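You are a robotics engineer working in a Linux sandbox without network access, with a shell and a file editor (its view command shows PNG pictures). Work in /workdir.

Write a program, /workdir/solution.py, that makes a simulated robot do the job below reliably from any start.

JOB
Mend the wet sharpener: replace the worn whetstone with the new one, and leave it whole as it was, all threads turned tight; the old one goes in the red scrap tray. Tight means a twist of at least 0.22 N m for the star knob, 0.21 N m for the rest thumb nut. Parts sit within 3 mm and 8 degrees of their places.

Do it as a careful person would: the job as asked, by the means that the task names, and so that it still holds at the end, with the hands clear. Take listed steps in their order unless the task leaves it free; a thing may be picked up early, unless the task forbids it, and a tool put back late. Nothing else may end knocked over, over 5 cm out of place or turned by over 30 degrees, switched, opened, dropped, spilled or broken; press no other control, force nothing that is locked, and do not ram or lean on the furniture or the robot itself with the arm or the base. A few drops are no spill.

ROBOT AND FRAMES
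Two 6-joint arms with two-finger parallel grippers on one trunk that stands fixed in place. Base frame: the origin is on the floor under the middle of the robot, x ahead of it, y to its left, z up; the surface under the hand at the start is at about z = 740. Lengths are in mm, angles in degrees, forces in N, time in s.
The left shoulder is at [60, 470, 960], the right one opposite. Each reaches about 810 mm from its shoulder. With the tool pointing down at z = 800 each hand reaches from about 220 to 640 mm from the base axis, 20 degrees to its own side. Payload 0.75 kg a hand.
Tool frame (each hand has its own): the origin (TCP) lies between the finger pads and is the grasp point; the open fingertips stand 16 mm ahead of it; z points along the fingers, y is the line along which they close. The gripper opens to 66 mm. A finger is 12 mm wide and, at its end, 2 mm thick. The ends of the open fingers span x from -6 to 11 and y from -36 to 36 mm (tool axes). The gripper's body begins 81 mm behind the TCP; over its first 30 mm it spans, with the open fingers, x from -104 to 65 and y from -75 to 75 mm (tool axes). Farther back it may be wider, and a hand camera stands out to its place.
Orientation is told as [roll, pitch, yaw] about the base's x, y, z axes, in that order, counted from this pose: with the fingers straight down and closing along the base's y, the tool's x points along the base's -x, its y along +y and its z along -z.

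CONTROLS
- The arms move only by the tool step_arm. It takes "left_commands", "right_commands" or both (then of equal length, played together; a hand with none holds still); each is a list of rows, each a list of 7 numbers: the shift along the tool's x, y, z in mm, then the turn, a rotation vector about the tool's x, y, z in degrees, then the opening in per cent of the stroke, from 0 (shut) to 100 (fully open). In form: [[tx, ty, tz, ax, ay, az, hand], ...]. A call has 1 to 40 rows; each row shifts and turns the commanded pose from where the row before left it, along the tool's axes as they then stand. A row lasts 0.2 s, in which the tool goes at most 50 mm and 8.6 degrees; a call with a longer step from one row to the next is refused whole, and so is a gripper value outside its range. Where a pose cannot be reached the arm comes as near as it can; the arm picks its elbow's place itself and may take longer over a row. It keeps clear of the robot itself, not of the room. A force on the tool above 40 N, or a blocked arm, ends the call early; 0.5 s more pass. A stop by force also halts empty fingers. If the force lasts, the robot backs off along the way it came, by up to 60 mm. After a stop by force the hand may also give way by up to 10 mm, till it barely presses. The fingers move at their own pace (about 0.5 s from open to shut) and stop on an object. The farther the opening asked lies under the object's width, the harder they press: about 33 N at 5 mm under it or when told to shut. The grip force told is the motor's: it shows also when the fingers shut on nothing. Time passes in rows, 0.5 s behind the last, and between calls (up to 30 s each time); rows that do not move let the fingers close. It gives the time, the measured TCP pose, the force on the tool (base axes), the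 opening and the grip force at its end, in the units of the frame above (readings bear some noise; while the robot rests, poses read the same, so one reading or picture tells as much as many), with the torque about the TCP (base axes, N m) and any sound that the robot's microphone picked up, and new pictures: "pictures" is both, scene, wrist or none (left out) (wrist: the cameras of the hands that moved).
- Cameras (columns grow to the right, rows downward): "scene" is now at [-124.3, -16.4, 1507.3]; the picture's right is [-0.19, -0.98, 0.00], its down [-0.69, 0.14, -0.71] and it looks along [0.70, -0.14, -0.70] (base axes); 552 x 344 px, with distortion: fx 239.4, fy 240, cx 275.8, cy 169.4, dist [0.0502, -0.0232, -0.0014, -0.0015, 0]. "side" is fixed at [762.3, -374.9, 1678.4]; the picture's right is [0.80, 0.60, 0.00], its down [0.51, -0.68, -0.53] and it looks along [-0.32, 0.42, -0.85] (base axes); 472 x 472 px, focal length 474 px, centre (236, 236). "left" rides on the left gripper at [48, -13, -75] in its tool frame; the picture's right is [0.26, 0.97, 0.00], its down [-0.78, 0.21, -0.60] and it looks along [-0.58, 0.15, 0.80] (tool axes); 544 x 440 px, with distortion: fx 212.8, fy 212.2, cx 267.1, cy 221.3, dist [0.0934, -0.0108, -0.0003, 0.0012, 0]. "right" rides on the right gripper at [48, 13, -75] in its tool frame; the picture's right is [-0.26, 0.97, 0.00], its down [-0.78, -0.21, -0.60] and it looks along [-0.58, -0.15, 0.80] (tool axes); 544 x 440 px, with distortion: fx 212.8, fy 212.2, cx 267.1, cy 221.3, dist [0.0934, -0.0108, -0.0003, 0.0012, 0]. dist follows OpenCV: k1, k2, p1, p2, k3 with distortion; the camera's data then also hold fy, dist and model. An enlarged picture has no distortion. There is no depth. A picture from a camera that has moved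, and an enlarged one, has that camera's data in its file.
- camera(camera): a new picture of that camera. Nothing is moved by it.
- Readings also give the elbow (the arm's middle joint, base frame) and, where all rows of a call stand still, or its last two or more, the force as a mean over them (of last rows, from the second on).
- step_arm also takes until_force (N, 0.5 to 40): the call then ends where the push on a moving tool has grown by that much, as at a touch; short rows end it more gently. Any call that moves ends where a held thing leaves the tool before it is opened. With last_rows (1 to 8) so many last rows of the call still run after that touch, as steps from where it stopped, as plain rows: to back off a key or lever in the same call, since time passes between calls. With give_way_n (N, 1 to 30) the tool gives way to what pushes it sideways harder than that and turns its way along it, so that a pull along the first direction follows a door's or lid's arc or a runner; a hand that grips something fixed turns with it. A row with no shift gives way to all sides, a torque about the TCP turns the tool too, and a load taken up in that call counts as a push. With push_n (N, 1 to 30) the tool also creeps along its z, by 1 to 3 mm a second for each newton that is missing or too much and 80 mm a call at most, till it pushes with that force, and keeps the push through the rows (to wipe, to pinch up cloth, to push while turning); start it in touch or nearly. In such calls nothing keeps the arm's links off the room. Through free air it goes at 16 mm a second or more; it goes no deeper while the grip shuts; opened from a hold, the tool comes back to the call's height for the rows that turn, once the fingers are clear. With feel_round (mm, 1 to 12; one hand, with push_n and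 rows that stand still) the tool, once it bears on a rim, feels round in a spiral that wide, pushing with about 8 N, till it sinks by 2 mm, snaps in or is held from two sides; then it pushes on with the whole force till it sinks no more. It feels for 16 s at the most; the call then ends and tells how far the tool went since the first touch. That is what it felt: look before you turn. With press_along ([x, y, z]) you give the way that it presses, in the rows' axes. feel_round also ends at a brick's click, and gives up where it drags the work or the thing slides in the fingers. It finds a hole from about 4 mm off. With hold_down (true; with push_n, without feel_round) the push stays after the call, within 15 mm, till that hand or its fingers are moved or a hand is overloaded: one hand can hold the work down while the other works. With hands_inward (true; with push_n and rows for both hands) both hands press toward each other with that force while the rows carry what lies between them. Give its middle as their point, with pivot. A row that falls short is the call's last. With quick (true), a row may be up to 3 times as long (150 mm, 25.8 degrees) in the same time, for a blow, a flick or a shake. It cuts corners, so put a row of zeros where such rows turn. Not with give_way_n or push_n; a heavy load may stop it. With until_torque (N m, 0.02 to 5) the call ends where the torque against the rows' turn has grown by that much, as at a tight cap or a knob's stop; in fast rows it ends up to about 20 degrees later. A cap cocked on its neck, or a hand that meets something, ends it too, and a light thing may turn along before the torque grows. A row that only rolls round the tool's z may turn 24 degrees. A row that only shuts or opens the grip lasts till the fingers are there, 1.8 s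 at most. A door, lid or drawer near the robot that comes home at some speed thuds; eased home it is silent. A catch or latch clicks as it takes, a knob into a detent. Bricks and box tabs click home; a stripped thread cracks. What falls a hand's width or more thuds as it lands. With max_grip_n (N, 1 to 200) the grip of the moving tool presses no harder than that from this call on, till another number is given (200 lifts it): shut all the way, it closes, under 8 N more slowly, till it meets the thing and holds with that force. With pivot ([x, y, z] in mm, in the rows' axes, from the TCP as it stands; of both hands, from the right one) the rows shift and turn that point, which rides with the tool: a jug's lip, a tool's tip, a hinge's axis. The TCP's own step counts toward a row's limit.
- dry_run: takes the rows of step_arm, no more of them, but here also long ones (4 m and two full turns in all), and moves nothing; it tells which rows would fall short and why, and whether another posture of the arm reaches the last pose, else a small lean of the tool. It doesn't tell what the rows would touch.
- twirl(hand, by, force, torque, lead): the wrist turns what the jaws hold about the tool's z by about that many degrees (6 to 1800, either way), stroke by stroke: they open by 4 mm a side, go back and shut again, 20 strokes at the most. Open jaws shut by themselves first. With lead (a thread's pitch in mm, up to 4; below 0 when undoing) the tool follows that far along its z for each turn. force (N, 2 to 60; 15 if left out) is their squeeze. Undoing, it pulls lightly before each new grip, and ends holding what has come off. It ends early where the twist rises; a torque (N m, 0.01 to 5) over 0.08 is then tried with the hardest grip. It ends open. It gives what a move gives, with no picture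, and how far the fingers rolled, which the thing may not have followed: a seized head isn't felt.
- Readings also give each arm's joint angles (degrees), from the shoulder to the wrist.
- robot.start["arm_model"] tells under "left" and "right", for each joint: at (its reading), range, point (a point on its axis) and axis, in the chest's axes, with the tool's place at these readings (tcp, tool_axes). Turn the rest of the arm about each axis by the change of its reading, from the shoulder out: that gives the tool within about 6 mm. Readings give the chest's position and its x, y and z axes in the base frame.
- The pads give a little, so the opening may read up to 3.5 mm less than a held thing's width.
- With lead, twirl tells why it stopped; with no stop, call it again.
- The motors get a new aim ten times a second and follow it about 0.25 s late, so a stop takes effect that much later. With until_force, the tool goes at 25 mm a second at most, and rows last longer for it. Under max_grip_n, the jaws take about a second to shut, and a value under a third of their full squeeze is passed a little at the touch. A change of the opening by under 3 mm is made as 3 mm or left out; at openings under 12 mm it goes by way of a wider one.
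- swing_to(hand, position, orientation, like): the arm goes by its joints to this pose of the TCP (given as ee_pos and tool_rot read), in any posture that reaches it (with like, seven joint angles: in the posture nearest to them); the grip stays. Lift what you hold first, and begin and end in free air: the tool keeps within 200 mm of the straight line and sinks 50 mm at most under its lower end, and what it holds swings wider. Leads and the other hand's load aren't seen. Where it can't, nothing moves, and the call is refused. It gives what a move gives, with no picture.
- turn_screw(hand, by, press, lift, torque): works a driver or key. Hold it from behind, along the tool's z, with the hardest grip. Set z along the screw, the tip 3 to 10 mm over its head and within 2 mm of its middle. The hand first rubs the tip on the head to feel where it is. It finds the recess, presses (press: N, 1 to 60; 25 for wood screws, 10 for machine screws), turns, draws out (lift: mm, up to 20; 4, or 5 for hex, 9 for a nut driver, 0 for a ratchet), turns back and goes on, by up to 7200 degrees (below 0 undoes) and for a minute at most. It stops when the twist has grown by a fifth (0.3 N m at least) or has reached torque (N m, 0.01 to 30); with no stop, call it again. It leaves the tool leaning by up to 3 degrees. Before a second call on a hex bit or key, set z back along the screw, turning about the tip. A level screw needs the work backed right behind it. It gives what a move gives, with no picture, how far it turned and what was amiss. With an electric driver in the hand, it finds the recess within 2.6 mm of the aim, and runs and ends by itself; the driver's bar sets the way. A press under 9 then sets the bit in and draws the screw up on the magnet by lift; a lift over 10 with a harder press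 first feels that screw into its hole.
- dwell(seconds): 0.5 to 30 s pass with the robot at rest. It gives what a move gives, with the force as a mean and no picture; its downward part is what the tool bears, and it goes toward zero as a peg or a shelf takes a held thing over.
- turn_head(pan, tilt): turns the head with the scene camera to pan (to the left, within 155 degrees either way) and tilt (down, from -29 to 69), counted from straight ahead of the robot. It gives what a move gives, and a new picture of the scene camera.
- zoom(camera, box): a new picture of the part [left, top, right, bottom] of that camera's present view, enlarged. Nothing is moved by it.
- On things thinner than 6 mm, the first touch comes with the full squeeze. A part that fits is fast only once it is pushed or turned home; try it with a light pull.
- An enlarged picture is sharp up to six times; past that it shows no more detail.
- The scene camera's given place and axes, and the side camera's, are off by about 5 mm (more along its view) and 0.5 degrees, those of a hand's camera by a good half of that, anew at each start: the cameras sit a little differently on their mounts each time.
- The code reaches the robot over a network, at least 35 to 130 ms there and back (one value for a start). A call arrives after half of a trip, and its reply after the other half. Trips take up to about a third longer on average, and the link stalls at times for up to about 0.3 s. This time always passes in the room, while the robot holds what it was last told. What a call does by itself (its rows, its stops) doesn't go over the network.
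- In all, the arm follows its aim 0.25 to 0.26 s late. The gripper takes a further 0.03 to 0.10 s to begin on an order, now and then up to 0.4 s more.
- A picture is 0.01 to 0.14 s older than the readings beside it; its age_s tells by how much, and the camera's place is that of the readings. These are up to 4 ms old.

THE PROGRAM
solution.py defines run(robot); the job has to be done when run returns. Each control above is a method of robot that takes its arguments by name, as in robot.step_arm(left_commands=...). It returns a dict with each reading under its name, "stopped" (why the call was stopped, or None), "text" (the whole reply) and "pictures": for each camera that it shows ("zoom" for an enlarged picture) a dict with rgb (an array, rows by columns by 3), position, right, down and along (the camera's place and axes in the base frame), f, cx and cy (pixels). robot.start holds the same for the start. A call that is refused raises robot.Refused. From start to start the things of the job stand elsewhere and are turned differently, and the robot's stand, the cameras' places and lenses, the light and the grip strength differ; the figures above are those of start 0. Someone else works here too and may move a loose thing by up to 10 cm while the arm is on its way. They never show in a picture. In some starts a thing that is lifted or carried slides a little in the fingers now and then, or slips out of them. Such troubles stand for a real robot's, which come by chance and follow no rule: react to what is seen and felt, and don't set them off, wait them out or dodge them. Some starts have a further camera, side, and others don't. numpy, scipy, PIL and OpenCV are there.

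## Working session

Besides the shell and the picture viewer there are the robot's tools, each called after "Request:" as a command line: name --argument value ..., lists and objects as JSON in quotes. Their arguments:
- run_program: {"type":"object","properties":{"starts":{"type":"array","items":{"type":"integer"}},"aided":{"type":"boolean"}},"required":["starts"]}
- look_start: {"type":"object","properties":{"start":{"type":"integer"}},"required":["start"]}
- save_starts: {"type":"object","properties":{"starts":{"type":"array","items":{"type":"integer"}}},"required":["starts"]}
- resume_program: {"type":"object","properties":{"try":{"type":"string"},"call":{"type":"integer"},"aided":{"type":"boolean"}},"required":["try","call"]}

Start 0 reads:
time_s: 0.0
left_ee_pos: [316.2, 159.5, 1091.5]
left_tool_rot: [0.9, 0.7, -0.1]
left_wrist_force: [0.3, -0.4, 0.9]
left_ft_torque: [-0.04, 0.0, -0.01]
left_finger_gap: 65.9
left_grasp_force: 0.0
left_joint angles: [50.4, 9.8, 0.0, 71.4, 0.0, 99.9, 50.3]
left_elbow: [129.9, 384.9, 1244.8]
right_ee_pos: [281.0, -65.9, 1041.6]
right_tool_rot: [-1.0, 0.6, 0.5]
right_wrist_force: [0.2, 0.2, -0.3]
right_ft_torque: [-0.02, -0.01, 0.05]
right_finger_gap: 65.9
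right_grasp_force: 0.1
right_joint angles: [61.3, 21.5, 0.0, 63.9, 0.1, 95.7, 60.8]
right_elbow: [139.9, -325.1, 1217.1]
chest position: [0.1, -0.1, 960.1]
chest axes: [[1.0, 0.0004, 0.0], [-0.0004, 1.0, 0.0], [0.0, 0.0, 1.0]]
head pan, tilt: [-11.2, 44.5]
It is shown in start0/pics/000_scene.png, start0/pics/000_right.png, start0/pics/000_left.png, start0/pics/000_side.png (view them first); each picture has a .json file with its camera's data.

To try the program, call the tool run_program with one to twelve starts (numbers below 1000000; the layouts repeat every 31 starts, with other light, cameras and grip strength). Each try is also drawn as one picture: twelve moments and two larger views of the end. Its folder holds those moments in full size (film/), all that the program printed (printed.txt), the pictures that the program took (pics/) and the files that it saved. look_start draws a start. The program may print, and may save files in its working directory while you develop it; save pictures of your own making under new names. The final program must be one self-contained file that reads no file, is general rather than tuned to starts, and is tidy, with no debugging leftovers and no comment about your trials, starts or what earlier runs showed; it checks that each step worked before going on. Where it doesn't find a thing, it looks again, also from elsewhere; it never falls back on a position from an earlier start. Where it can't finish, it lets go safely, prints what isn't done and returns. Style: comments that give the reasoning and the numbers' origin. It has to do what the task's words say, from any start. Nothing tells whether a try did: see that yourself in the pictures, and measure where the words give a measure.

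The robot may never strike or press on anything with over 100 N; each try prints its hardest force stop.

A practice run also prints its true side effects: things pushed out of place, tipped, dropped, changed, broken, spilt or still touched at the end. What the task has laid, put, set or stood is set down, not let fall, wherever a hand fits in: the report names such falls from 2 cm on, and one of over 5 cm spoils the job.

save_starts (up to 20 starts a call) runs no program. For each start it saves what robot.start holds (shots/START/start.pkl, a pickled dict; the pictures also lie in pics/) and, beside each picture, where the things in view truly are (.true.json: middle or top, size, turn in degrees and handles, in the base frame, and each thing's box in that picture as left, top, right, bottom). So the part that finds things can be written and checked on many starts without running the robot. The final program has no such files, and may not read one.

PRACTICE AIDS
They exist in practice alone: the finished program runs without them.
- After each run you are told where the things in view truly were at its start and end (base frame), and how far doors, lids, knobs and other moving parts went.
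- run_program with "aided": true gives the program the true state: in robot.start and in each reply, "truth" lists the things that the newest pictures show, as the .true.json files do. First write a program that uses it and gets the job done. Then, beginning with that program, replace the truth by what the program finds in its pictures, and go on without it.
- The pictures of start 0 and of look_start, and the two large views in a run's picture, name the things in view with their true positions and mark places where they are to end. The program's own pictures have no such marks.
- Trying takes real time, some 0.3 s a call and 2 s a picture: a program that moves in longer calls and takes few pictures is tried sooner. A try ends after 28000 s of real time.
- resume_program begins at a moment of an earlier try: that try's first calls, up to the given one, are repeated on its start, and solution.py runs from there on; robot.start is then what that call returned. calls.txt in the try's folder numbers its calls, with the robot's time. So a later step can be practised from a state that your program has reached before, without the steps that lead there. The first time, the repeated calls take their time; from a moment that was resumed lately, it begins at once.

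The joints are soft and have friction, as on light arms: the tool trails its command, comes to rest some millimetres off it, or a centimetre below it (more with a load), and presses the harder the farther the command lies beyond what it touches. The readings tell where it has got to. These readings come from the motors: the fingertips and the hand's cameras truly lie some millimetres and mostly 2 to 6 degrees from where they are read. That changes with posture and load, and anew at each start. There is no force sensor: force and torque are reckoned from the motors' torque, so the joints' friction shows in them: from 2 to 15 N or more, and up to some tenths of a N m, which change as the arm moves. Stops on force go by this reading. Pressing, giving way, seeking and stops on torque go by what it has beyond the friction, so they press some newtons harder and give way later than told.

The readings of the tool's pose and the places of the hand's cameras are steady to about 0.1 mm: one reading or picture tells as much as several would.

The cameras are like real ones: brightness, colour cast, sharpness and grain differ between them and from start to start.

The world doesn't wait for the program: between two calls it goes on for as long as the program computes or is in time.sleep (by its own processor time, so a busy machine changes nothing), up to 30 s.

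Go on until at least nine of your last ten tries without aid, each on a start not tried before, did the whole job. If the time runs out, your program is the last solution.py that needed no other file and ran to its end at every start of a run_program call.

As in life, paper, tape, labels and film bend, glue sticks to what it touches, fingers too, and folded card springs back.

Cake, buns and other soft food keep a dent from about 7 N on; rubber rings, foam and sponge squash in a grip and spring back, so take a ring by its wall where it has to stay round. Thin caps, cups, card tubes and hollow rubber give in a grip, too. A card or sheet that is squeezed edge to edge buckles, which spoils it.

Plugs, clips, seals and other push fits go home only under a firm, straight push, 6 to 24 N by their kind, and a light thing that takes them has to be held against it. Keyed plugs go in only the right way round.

```bash
cd /workdir; ls -laR . | head -50; cat start0/pics/*.json; nproc; free -g; python3 -V; pip list 2>/dev/null
```

```text
.:
total 16
drwxr-xr-x  4 agent agent 4096 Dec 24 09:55 .
drwxr-xr-x 22 root  root  4096 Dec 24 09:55 ..
drwxr-xr-x  2 agent agent 4096 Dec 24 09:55 pics
drwxr-xr-x  3 agent agent 4096 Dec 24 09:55 start0

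./pics:
total 8
drwxr-xr-x 2 agent agent 4096 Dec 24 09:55 .
drwxr-xr-x 4 agent agent 4096 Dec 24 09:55 ..

./start0:
total 12
drwxr-xr-x 3 agent agent 4096 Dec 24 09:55 .
drwxr-xr-x 4 agent agent 4096 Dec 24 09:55 ..
drwxr-xr-x 2 agent agent 4096 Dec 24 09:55 pics

./start0/pics:
total 1384
drwxr-xr-x 2 agent agent   4096 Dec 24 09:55 .
drwxr-xr-x 3 agent agent   4096 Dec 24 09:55 ..
-rw-r--r-- 1 agent agent    273 Jan  1  1970 000_left.json
-rw-r--r-- 1 agent agent 398060 Jan  1  1970 000_left.png
-rw-r--r-- 1 agent agent    277 Jan  1  1970 000_right.json
-rw-r--r-- 1 agent agent 299281 Jan  1  1970 000_right.png
-rw-r--r-- 1 agent agent    275 Jan  1  1970 000_scene.json
-rw-r--r-- 1 agent agent 273232 Jan  1  1970 000_scene.png
-rw-r--r-- 1 agent agent    195 Jan  1  1970 000_side.json
-rw-r--r-- 1 agent agent 413060 Jan  1  1970 000_side.png
{"position": [268.6, 146.4, 1167.4], "right": [-0.254, 0.967, 0.0186], "down": [0.7828, 0.1943, 0.5911], "along": [0.5679, 0.1647, -0.8064], "f": 212.8, "cx": 267.1, "cy": 221.3, "fy": 212.2, "dist": [0.0934, -0.0108, -0.0003, 0.0012, 0], "model": "radial", "age_s": 0.032}{"position": [233.0, -53.0, 1115.9], "right": [0.2483, 0.9685, -0.0178], "down": [0.7829, -0.1898, 0.5924], "along": [0.5704, -0.1611, -0.8055], "f": 212.8, "cx": 267.1, "cy": 221.3, "fy": 212.2, "dist": [0.0934, -0.0108, -0.0003, 0.0012, 0], "model": "radial", "age_s": 0.023}{"position": [-124.3, -16.4, 1507.3], "right": [-0.1935, -0.9811, 0.0], "down": [-0.6874, 0.1356, -0.7135], "along": [0.7, -0.1381, -0.7006], "f": 239.4, "cx": 275.8, "cy": 169.4, "fy": 240.0, "dist": [0.0502, -0.0232, -0.0014, -0.0015, 0], "model": "radial", "age_s": 0.029}{"position": [762.3, -374.9, 1678.4], "right": [0.7976, 0.6032, 0.0], "down": [0.5123, -0.6774, -0.528], "along": [-0.3185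, 0.4211, -0.8493], "f": 473.8, "cx": 236.0, "cy": 236.0, "age_s": 0.029}2
               total        used        free      shared  buff/cache   available
Mem:               3           0           3           0           0           3
Swap:              0           0           0
Python 3.13.15
```

View /workdir/start0/pics/000_scene.png

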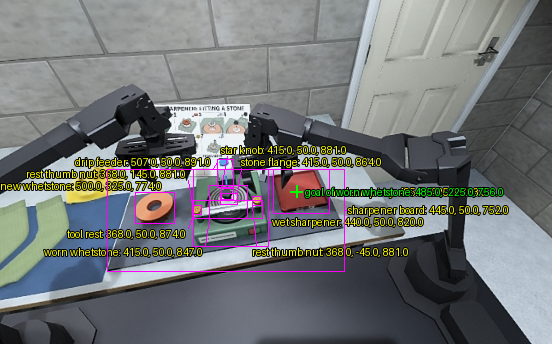

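View /workdir/start0/pics/000_right.png

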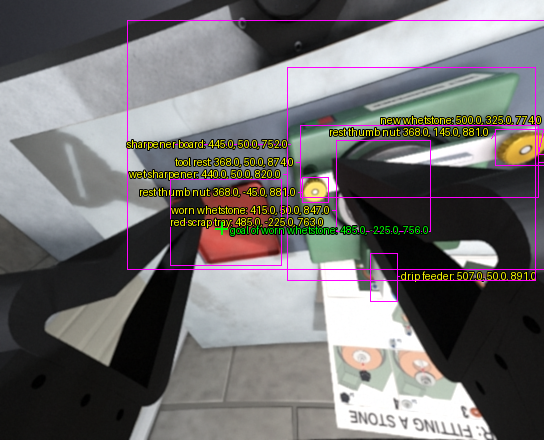

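View /workdir/start0/pics/000_left.png

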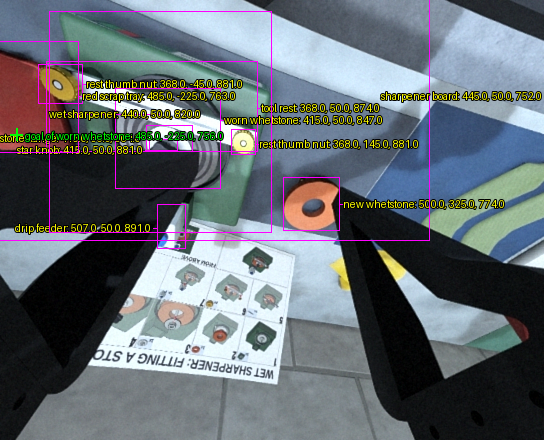

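View /workdir/start0/pics/000_side.png

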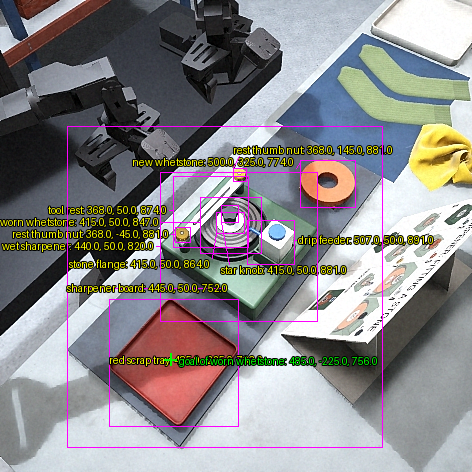

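Request:
save_starts --starts '[0,1,2,3,4,5,6,7,8,9,10,11,12,13,14,15,16,17,18,19]'

```text
shots/0: start.pkl, pics/000_scene.true.json, pics/000_right.true.json, pics/000_left.true.json, pics/000_side.true.json
shots/1: start.pkl, pics/000_scene.true.json, pics/000_right.true.json, pics/000_left.true.json, pics/000_side.true.json
shots/2: start.pkl, pics/000_scene.true.json, pics/000_right.true.json, pics/000_left.true.json, pics/000_side.true.json
shots/3: start.pkl, pics/000_scene.true.json, pics/000_right.true.json, pics/000_left.true.json, pics/000_side.true.json
shots/4: start.pkl, pics/000_scene.true.json, pics/000_right.true.json, pics/000_left.true.json, pics/000_side.true.json
shots/5: start.pkl, pics/000_scene.true.json, pics/000_right.true.json, pics/000_left.true.json, pics/000_side.true.json
shots/6: start.pkl, pics/000_scene.true.json, pics/000_right.true.json, pics/000_left.true.json, pics/000_side.true.json
shots/7: start.pkl, pics/000_scene.true.json, pics/000_right.true.json, pics/000_left.true.json, pics/000_side.true.json
shots/8: start.pkl, pics/000_scene.true.json, pics/000_right.true.json, pics/000_left.true.json, pics/000_side.true.json
shots/9: start.pkl, pics/000_scene.true.json, pics/000_right.true.json, pics/000_left.true.json, pics/000_side.true.json
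shots/10: start.pkl, pics/000_scene.true.json, pics/000_right.true.json, pics/000_left.true.json, pics/000_side.true.json
shots/11: start.pkl, pics/000_scene.true.json, pics/000_right.true.json, pics/000_left.true.json, pics/000_side.true.json
shots/12: start.pkl, pics/000_scene.true.json, pics/000_right.true.json, pics/000_left.true.json, pics/000_side.true.json
shots/13: start.pkl, pics/000_scene.true.json, pics/000_right.true.json, pics/000_left.true.json, pics/000_side.true.json
shots/14: start.pkl, pics/000_scene.true.json, pics/000_right.true.json, pics/000_left.true.json, pics/000_side.true.json
shots/15: start.pkl, pics/000_scene.true.json, pics/000_right.true.json, pics/000_left.true.json, pics/000_side.true.json
shots/16: start.pkl, pics/000_scene.true.json, pics/000_right.true.json, pics/000_left.true.json, pics/000_side.true.json
shots/17: start.pkl, pics/000_scene.true.json, pics/000_right.true.json, pics/000_left.true.json, pics/000_side.true.json
shots/18: start.pkl, pics/000_scene.true.json, pics/000_right.true.json, pics/000_left.true.json, pics/000_side.true.json
shots/19: start.pkl, pics/000_scene.true.json, pics/000_right.true.json, pics/000_left.true.json, pics/000_side.true.json
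```

```bash
cd /workdir; ls -R shots | head -40; cat shots/0/pics/*side*.true.json; python3 -c "
import pickle
d=pickle.load(open('shots/0/start.pkl','rb'))
for k,v in d.items():
    if k!='pictures': print(k, v)
print({k:{a:(b if a!='rgb' else b.shape) for a,b in v.items()} for k,v in d['pictures'].items()})
"; python3 -c "import numpy, scipy, cv2, PIL; print(numpy.__version__, scipy.__version__, cv2.__version__, PIL.__version__)"
```

```text
shots:
0
1
10
11
12
13
14
15
16
17
18
19
2
3
4
5
6
7
8
9

shots/0:
pics
start.pkl

shots/0/pics:
000_left.json
000_left.png
000_left.true.json
000_right.json
000_right.png
000_right.true.json
000_scene.json
000_scene.png
000_scene.true.json
000_side.json
000_side.png
000_side.true.json

{"time_s": 0.0, "things": [{"name": "new whetstone", "centre": [500.0, 325.0, 774.0], "size": [130.0, 130.0, 20.0], "yaw": -90.0, "tilt": 0, "foot_top_z": [764.0, 784.0], "box": [300, 160, 355, 207]}, {"name": "stone flange", "centre": [415.0, 50.0, 864.0], "size": [58.0, 57.0, 14.0], "yaw": -90.0, "tilt": 0, "foot_top_z": [857.0, 871.0], "box": [216, 212, 244, 233]}, {"name": "tool rest", "centre": [368.0, 50.0, 874.0], "size": [220.0, 26.0, 19.0], "yaw": -90.0, "tilt": 0, "foot_top_z": [865.0, 884.0], "box": [173, 176, 248, 247]}, {"name": "drip feeder", "centre": [507.0, 50.0, 891.0], "size": [50.0, 94.0, 73.0], "yaw": -90.0, "tilt": 0, "foot_top_z": [855.0, 928.0], "box": [247, 220, 294, 264]}, {"name": "star knob", "centre": [415.0, 50.0, 881.0], "size": [35.0, 33.0, 21.0], "yaw": -90.0, "tilt": 0, "foot_top_z": [871.0, 892.0], "box": [221, 205, 238, 222]}, {"name": "rest thumb nut", "centre": [368.0, 145.0, 881.0], "size": [29.0, 29.0, 16.0], "yaw": -90.0, "tilt": 0, "foot_top_z": [873.0, 889.0], "box": [233, 168, 246, 181]}, {"name": "rest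 thumb nut", "centre": [368.0, -45.0, 881.0], "size": [29.0, 29.0, 16.0], "yaw": -90.0, "tilt": 0, "foot_top_z": [873.0, 889.0], "box": [175, 227, 190, 242]}, {"name": "worn whetstone", "centre": [415.0, 50.0, 847.0], "size": [130.0, 130.0, 20.0], "yaw": -90.0, "tilt": 0, "foot_top_z": [837.0, 857.0], "box": [200, 197, 261, 253]}, {"name": "red scrap tray", "top": [485.0, -225.0, 756.0], "size": [176.0, 176.0], "yaw": 90.0}, {"name": "wet sharpener", "centre": [440.0, 50.0, 820.0], "size": [240.0, 250.0, 137.0], "yaw": -90.0, "tilt": 0, "foot_top_z": [752.0, 889.0], "box": [160, 172, 317, 321]}, {"name": "sharpener board", "centre": [445.0, 50.0, 752.0], "size": [780.0, 300.0, 24.0], "yaw": -90.0, "tilt": 0, "foot_top_z": [740.0, 764.0], "box": [67, 126, 382, 447]}, {"name": "red scrap tray", "centre": [485.0, -225.0, 763.0], "size": [185.0, 185.0, 22.0], "yaw": -90.0, "tilt": 0, "foot_top_z": [752.0, 774.0], "box": [109, 299, 238, 426]}]}stopped None
text time_s: 0.0
left_ee_pos: [316.2, 159.5, 1091.5]
left_tool_rot: [0.9, 0.7, -0.1]
left_wrist_force: [0.3, -0.4, 0.9]
left_ft_torque: [-0.04, 0.0, -0.01]
left_finger_gap: 65.9
left_grasp_force: 0.0
left_joint angles: [50.4, 9.8, 0.0, 71.4, 0.0, 99.9, 50.3]
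left_elbow: [129.9, 384.9, 1244.8]
right_ee_pos: [281.0, -65.9, 1041.6]
right_tool_rot: [-1.0, 0.6, 0.5]
right_wrist_force: [0.2, 0.2, -0.3]
right_ft_torque: [-0.02, -0.01, 0.05]
right_finger_gap: 65.9
right_grasp_force: 0.1
right_joint angles: [61.3, 21.5, 0.0, 63.9, 0.1, 95.7, 60.8]
right_elbow: [139.9, -325.1, 1217.1]
chest position: [0.1, -0.1, 960.1]
chest axes: [[1.0, 0.0004, 0.0], [-0.0004, 1.0, 0.0], [0.0, 0.0, 1.0]]
head pan, tilt: [-11.2, 44.5]
time_s 0.0
left_ee_pos [316.2, 159.5, 1091.5]
left_tool_rot [0.9, 0.7, -0.1]
left_wrist_force [0.3, -0.4, 0.9]
left_ft_torque [-0.04, 0.0, -0.01]
left_finger_gap 65.9
left_grasp_force 0.0
left_joint angles [50.4, 9.8, 0.0, 71.4, 0.0, 99.9, 50.3]
left_elbow [129.9, 384.9, 1244.8]
right_ee_pos [281.0, -65.9, 1041.6]
right_tool_rot [-1.0, 0.6, 0.5]
right_wrist_force [0.2, 0.2, -0.3]
right_ft_torque [-0.02, -0.01, 0.05]
right_finger_gap 65.9
right_grasp_force 0.1
right_joint angles [61.3, 21.5, 0.0, 63.9, 0.1, 95.7, 60.8]
right_elbow [139.9, -325.1, 1217.1]
chest position [0.1, -0.1, 960.1]
chest axes [[1.0, 0.0004, 0.0], [-0.0004, 1.0, 0.0], [0.0, 0.0, 1.0]]
head pan, tilt [-11.2, 44.5]
arm_model {'left': {'at': [50.44, 9.83, 0.0, 71.41, 0.04, 99.9, 50.3], 'range': [[-175.0, 175.0], [-104.0, 70.0], [0.0, 0.0], [2.0, 178.0], [-175.0, 175.0], [-105.0, 126.0], [-175.0, 175.0]], 'point': [[60.0, 470.0, -48.1], [60.0, 470.0, 0.0], [60.0, 470.0, 0.0], [130.0, 385.3, 285.4], [255.9, 232.9, 315.9], [318.8, 156.7, 331.1], [317.4, 158.2, 226.4]], 'axis': [[0.0, 0.0, -1.0], [0.771, 0.6368, 0.0], [0.0, 0.0, 0.0], [0.771, 0.6368, 0.0], [-0.6294, 0.762, -0.1523], [0.7711, 0.6367, -0.0007], [0.0132, -0.0149, 0.9998]], 'slides': [False, False, False, False, False, False, False], 'tcp': [316.2, 159.6, 131.4], 'tool_axes': [[-0.9999, 0.0018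, 0.0125], [0.002, 0.9999, 0.0149], [-0.0124, 0.0149, -0.9998]]}, 'right': {'at': [61.29, 21.52, 0.0, 63.9, 0.09, 95.75, 60.78], 'range': [[-175.0, 175.0], [-104.0, 70.0], [0.0, 0.0], [2.0, 178.0], [-175.0, 175.0], [-105.0, 126.0], [-175.0, 175.0]], 'point': [[60.0, -470.0, -48.0], [60.0, -470.0, 0.0], [60.0, -470.0, 0.0], [139.5, -324.9, 257.2], [235.2, -150.0, 273.2], [283.1, -62.6, 281.2], [281.9, -64.4, 176.5]], 'axis': [[0.0, 0.0, 1.0], [-0.8771, 0.4803, 0.0], [0.0, 0.0, 0.0], [-0.8771, 0.4803, 0.0], [0.4788, 0.8743, 0.0799], [-0.8771, 0.4802, 0.0016], [-0.0112, -0.0171, -0.9998]], 'slides': [False, False, False, False, False, False, False], 'tcp': [281.0, -66.0, 81.5], 'tool_axes': [[-0.9999, -0.0082, 0.0105], [-0.0084, 0.9998, -0.017], [-0.0104, -0.0171, -0.9998]]}}
{'scene': {'position': array([-124.3,  -16.4, 1507.3]), 'right': array([-0.1935, -0.9811,  0.    ]), 'down': array([-0.6874,  0.1356, -0.7135]), 'along': array([ 0.7   , -0.1381, -0.7006]), 'f': 239.4, 'cx': 275.8, 'cy': 169.4, 'fy': 240.0, 'dist': array([ 0.0502, -0.0232, -0.0014, -0.0015,  0.    ]), 'model': 'radial', 'age_s': 0.029, 'rgb': (344, 552, 3)}, 'right': {'position': array([ 233. ,  -53. , 1115.9]), 'right': array([ 0.2483,  0.9685, -0.0178]), 'down': array([ 0.7829, -0.1898,  0.5924]), 'along': array([ 0.5704, -0.1611, -0.8055]), 'f': 212.8, 'cx': 267.1, 'cy': 221.3, 'fy': 212.2, 'dist': array([ 0.0934, -0.0108, -0.0003,  0.0012,  0.    ]), 'model': 'radial', 'age_s': 0.023, 'rgb': (440, 544, 3)}, 'left': {'position': array([ 268.6,  146.4, 1167.4]), 'right': array([-0.254 ,  0.967 ,  0.0186]), 'down': array([0.7828, 0.1943, 0.5911]), 'along': array([ 0.5679,  0.1647, -0.8064]), 'f': 212.8, 'cx': 267.1, 'cy': 221.3, 'fy': 212.2, 'dist': array([ 0.0934, -0.0108, -0.0003,  0.0012,  0.    ]),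 'model': 'radial', 'age_s': 0.032, 'rgb': (440, 544, 3)}, 'side': {'position': array([ 762.3, -374.9, 1678.4]), 'right': array([0.7976, 0.6032, 0.    ]), 'down': array([ 0.5123, -0.6774, -0.528 ]), 'along': array([-0.3185,  0.4211, -0.8493]), 'f': 473.8, 'cx': 236.0, 'cy': 236.0, 'age_s': 0.029, 'rgb': (472, 472, 3)}}
2.3.5 1.16.1 4.12.0 12.3.0
```

Request:
save_starts --starts '[20,21,22,23,24,25,26,27,28,29,30,31,32,33,34,35,36,37,38,39]'

```text
shots/20: start.pkl, pics/000_scene.true.json, pics/000_right.true.json, pics/000_left.true.json, pics/000_side.true.json
shots/21: start.pkl, pics/000_scene.true.json, pics/000_right.true.json, pics/000_left.true.json, pics/000_side.true.json
shots/22: start.pkl, pics/000_scene.true.json, pics/000_right.true.json, pics/000_left.true.json, pics/000_side.true.json
shots/23: start.pkl, pics/000_scene.true.json, pics/000_right.true.json, pics/000_left.true.json, pics/000_side.true.json
shots/24: start.pkl, pics/000_scene.true.json, pics/000_right.true.json, pics/000_left.true.json, pics/000_side.true.json
shots/25: start.pkl, pics/000_scene.true.json, pics/000_right.true.json, pics/000_left.true.json, pics/000_side.true.json
shots/26: start.pkl, pics/000_scene.true.json, pics/000_right.true.json, pics/000_left.true.json, pics/000_side.true.json
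shots/27: start.pkl, pics/000_scene.true.json, pics/000_right.true.json, pics/000_left.true.json, pics/000_side.true.json
shots/28: start.pkl, pics/000_scene.true.json, pics/000_right.true.json, pics/000_left.true.json, pics/000_side.true.json
shots/29: start.pkl, pics/000_scene.true.json, pics/000_right.true.json, pics/000_left.true.json, pics/000_side.true.json
shots/30: start.pkl, pics/000_scene.true.json, pics/000_right.true.json, pics/000_left.true.json, pics/000_side.true.json
shots/31: start.pkl, pics/000_scene.true.json, pics/000_right.true.json, pics/000_left.true.json, pics/000_side.true.json
shots/32: start.pkl, pics/000_scene.true.json, pics/000_right.true.json, pics/000_left.true.json, pics/000_side.true.json
shots/33: start.pkl, pics/000_scene.true.json, pics/000_right.true.json, pics/000_left.true.json, pics/000_side.true.json
shots/34: start.pkl, pics/000_scene.true.json, pics/000_right.true.json, pics/000_left.true.json, pics/000_side.true.json
shots/35: start.pkl, pics/000_scene.true.json, pics/000_right.true.json, pics/000_left.true.json, pics/000_side.true.json
shots/36: start.pkl, pics/000_scene.true.json, pics/000_right.true.json, pics/000_left.true.json, pics/000_side.true.json
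shots/37: start.pkl, pics/000_scene.true.json, pics/000_right.true.json, pics/000_left.true.json, pics/000_side.true.json
shots/38: start.pkl, pics/000_scene.true.json, pics/000_right.true.json, pics/000_left.true.json, pics/000_side.true.json
shots/39: start.pkl, pics/000_scene.true.json, pics/000_right.true.json, pics/000_left.true.json, pics/000_side.true.json
```

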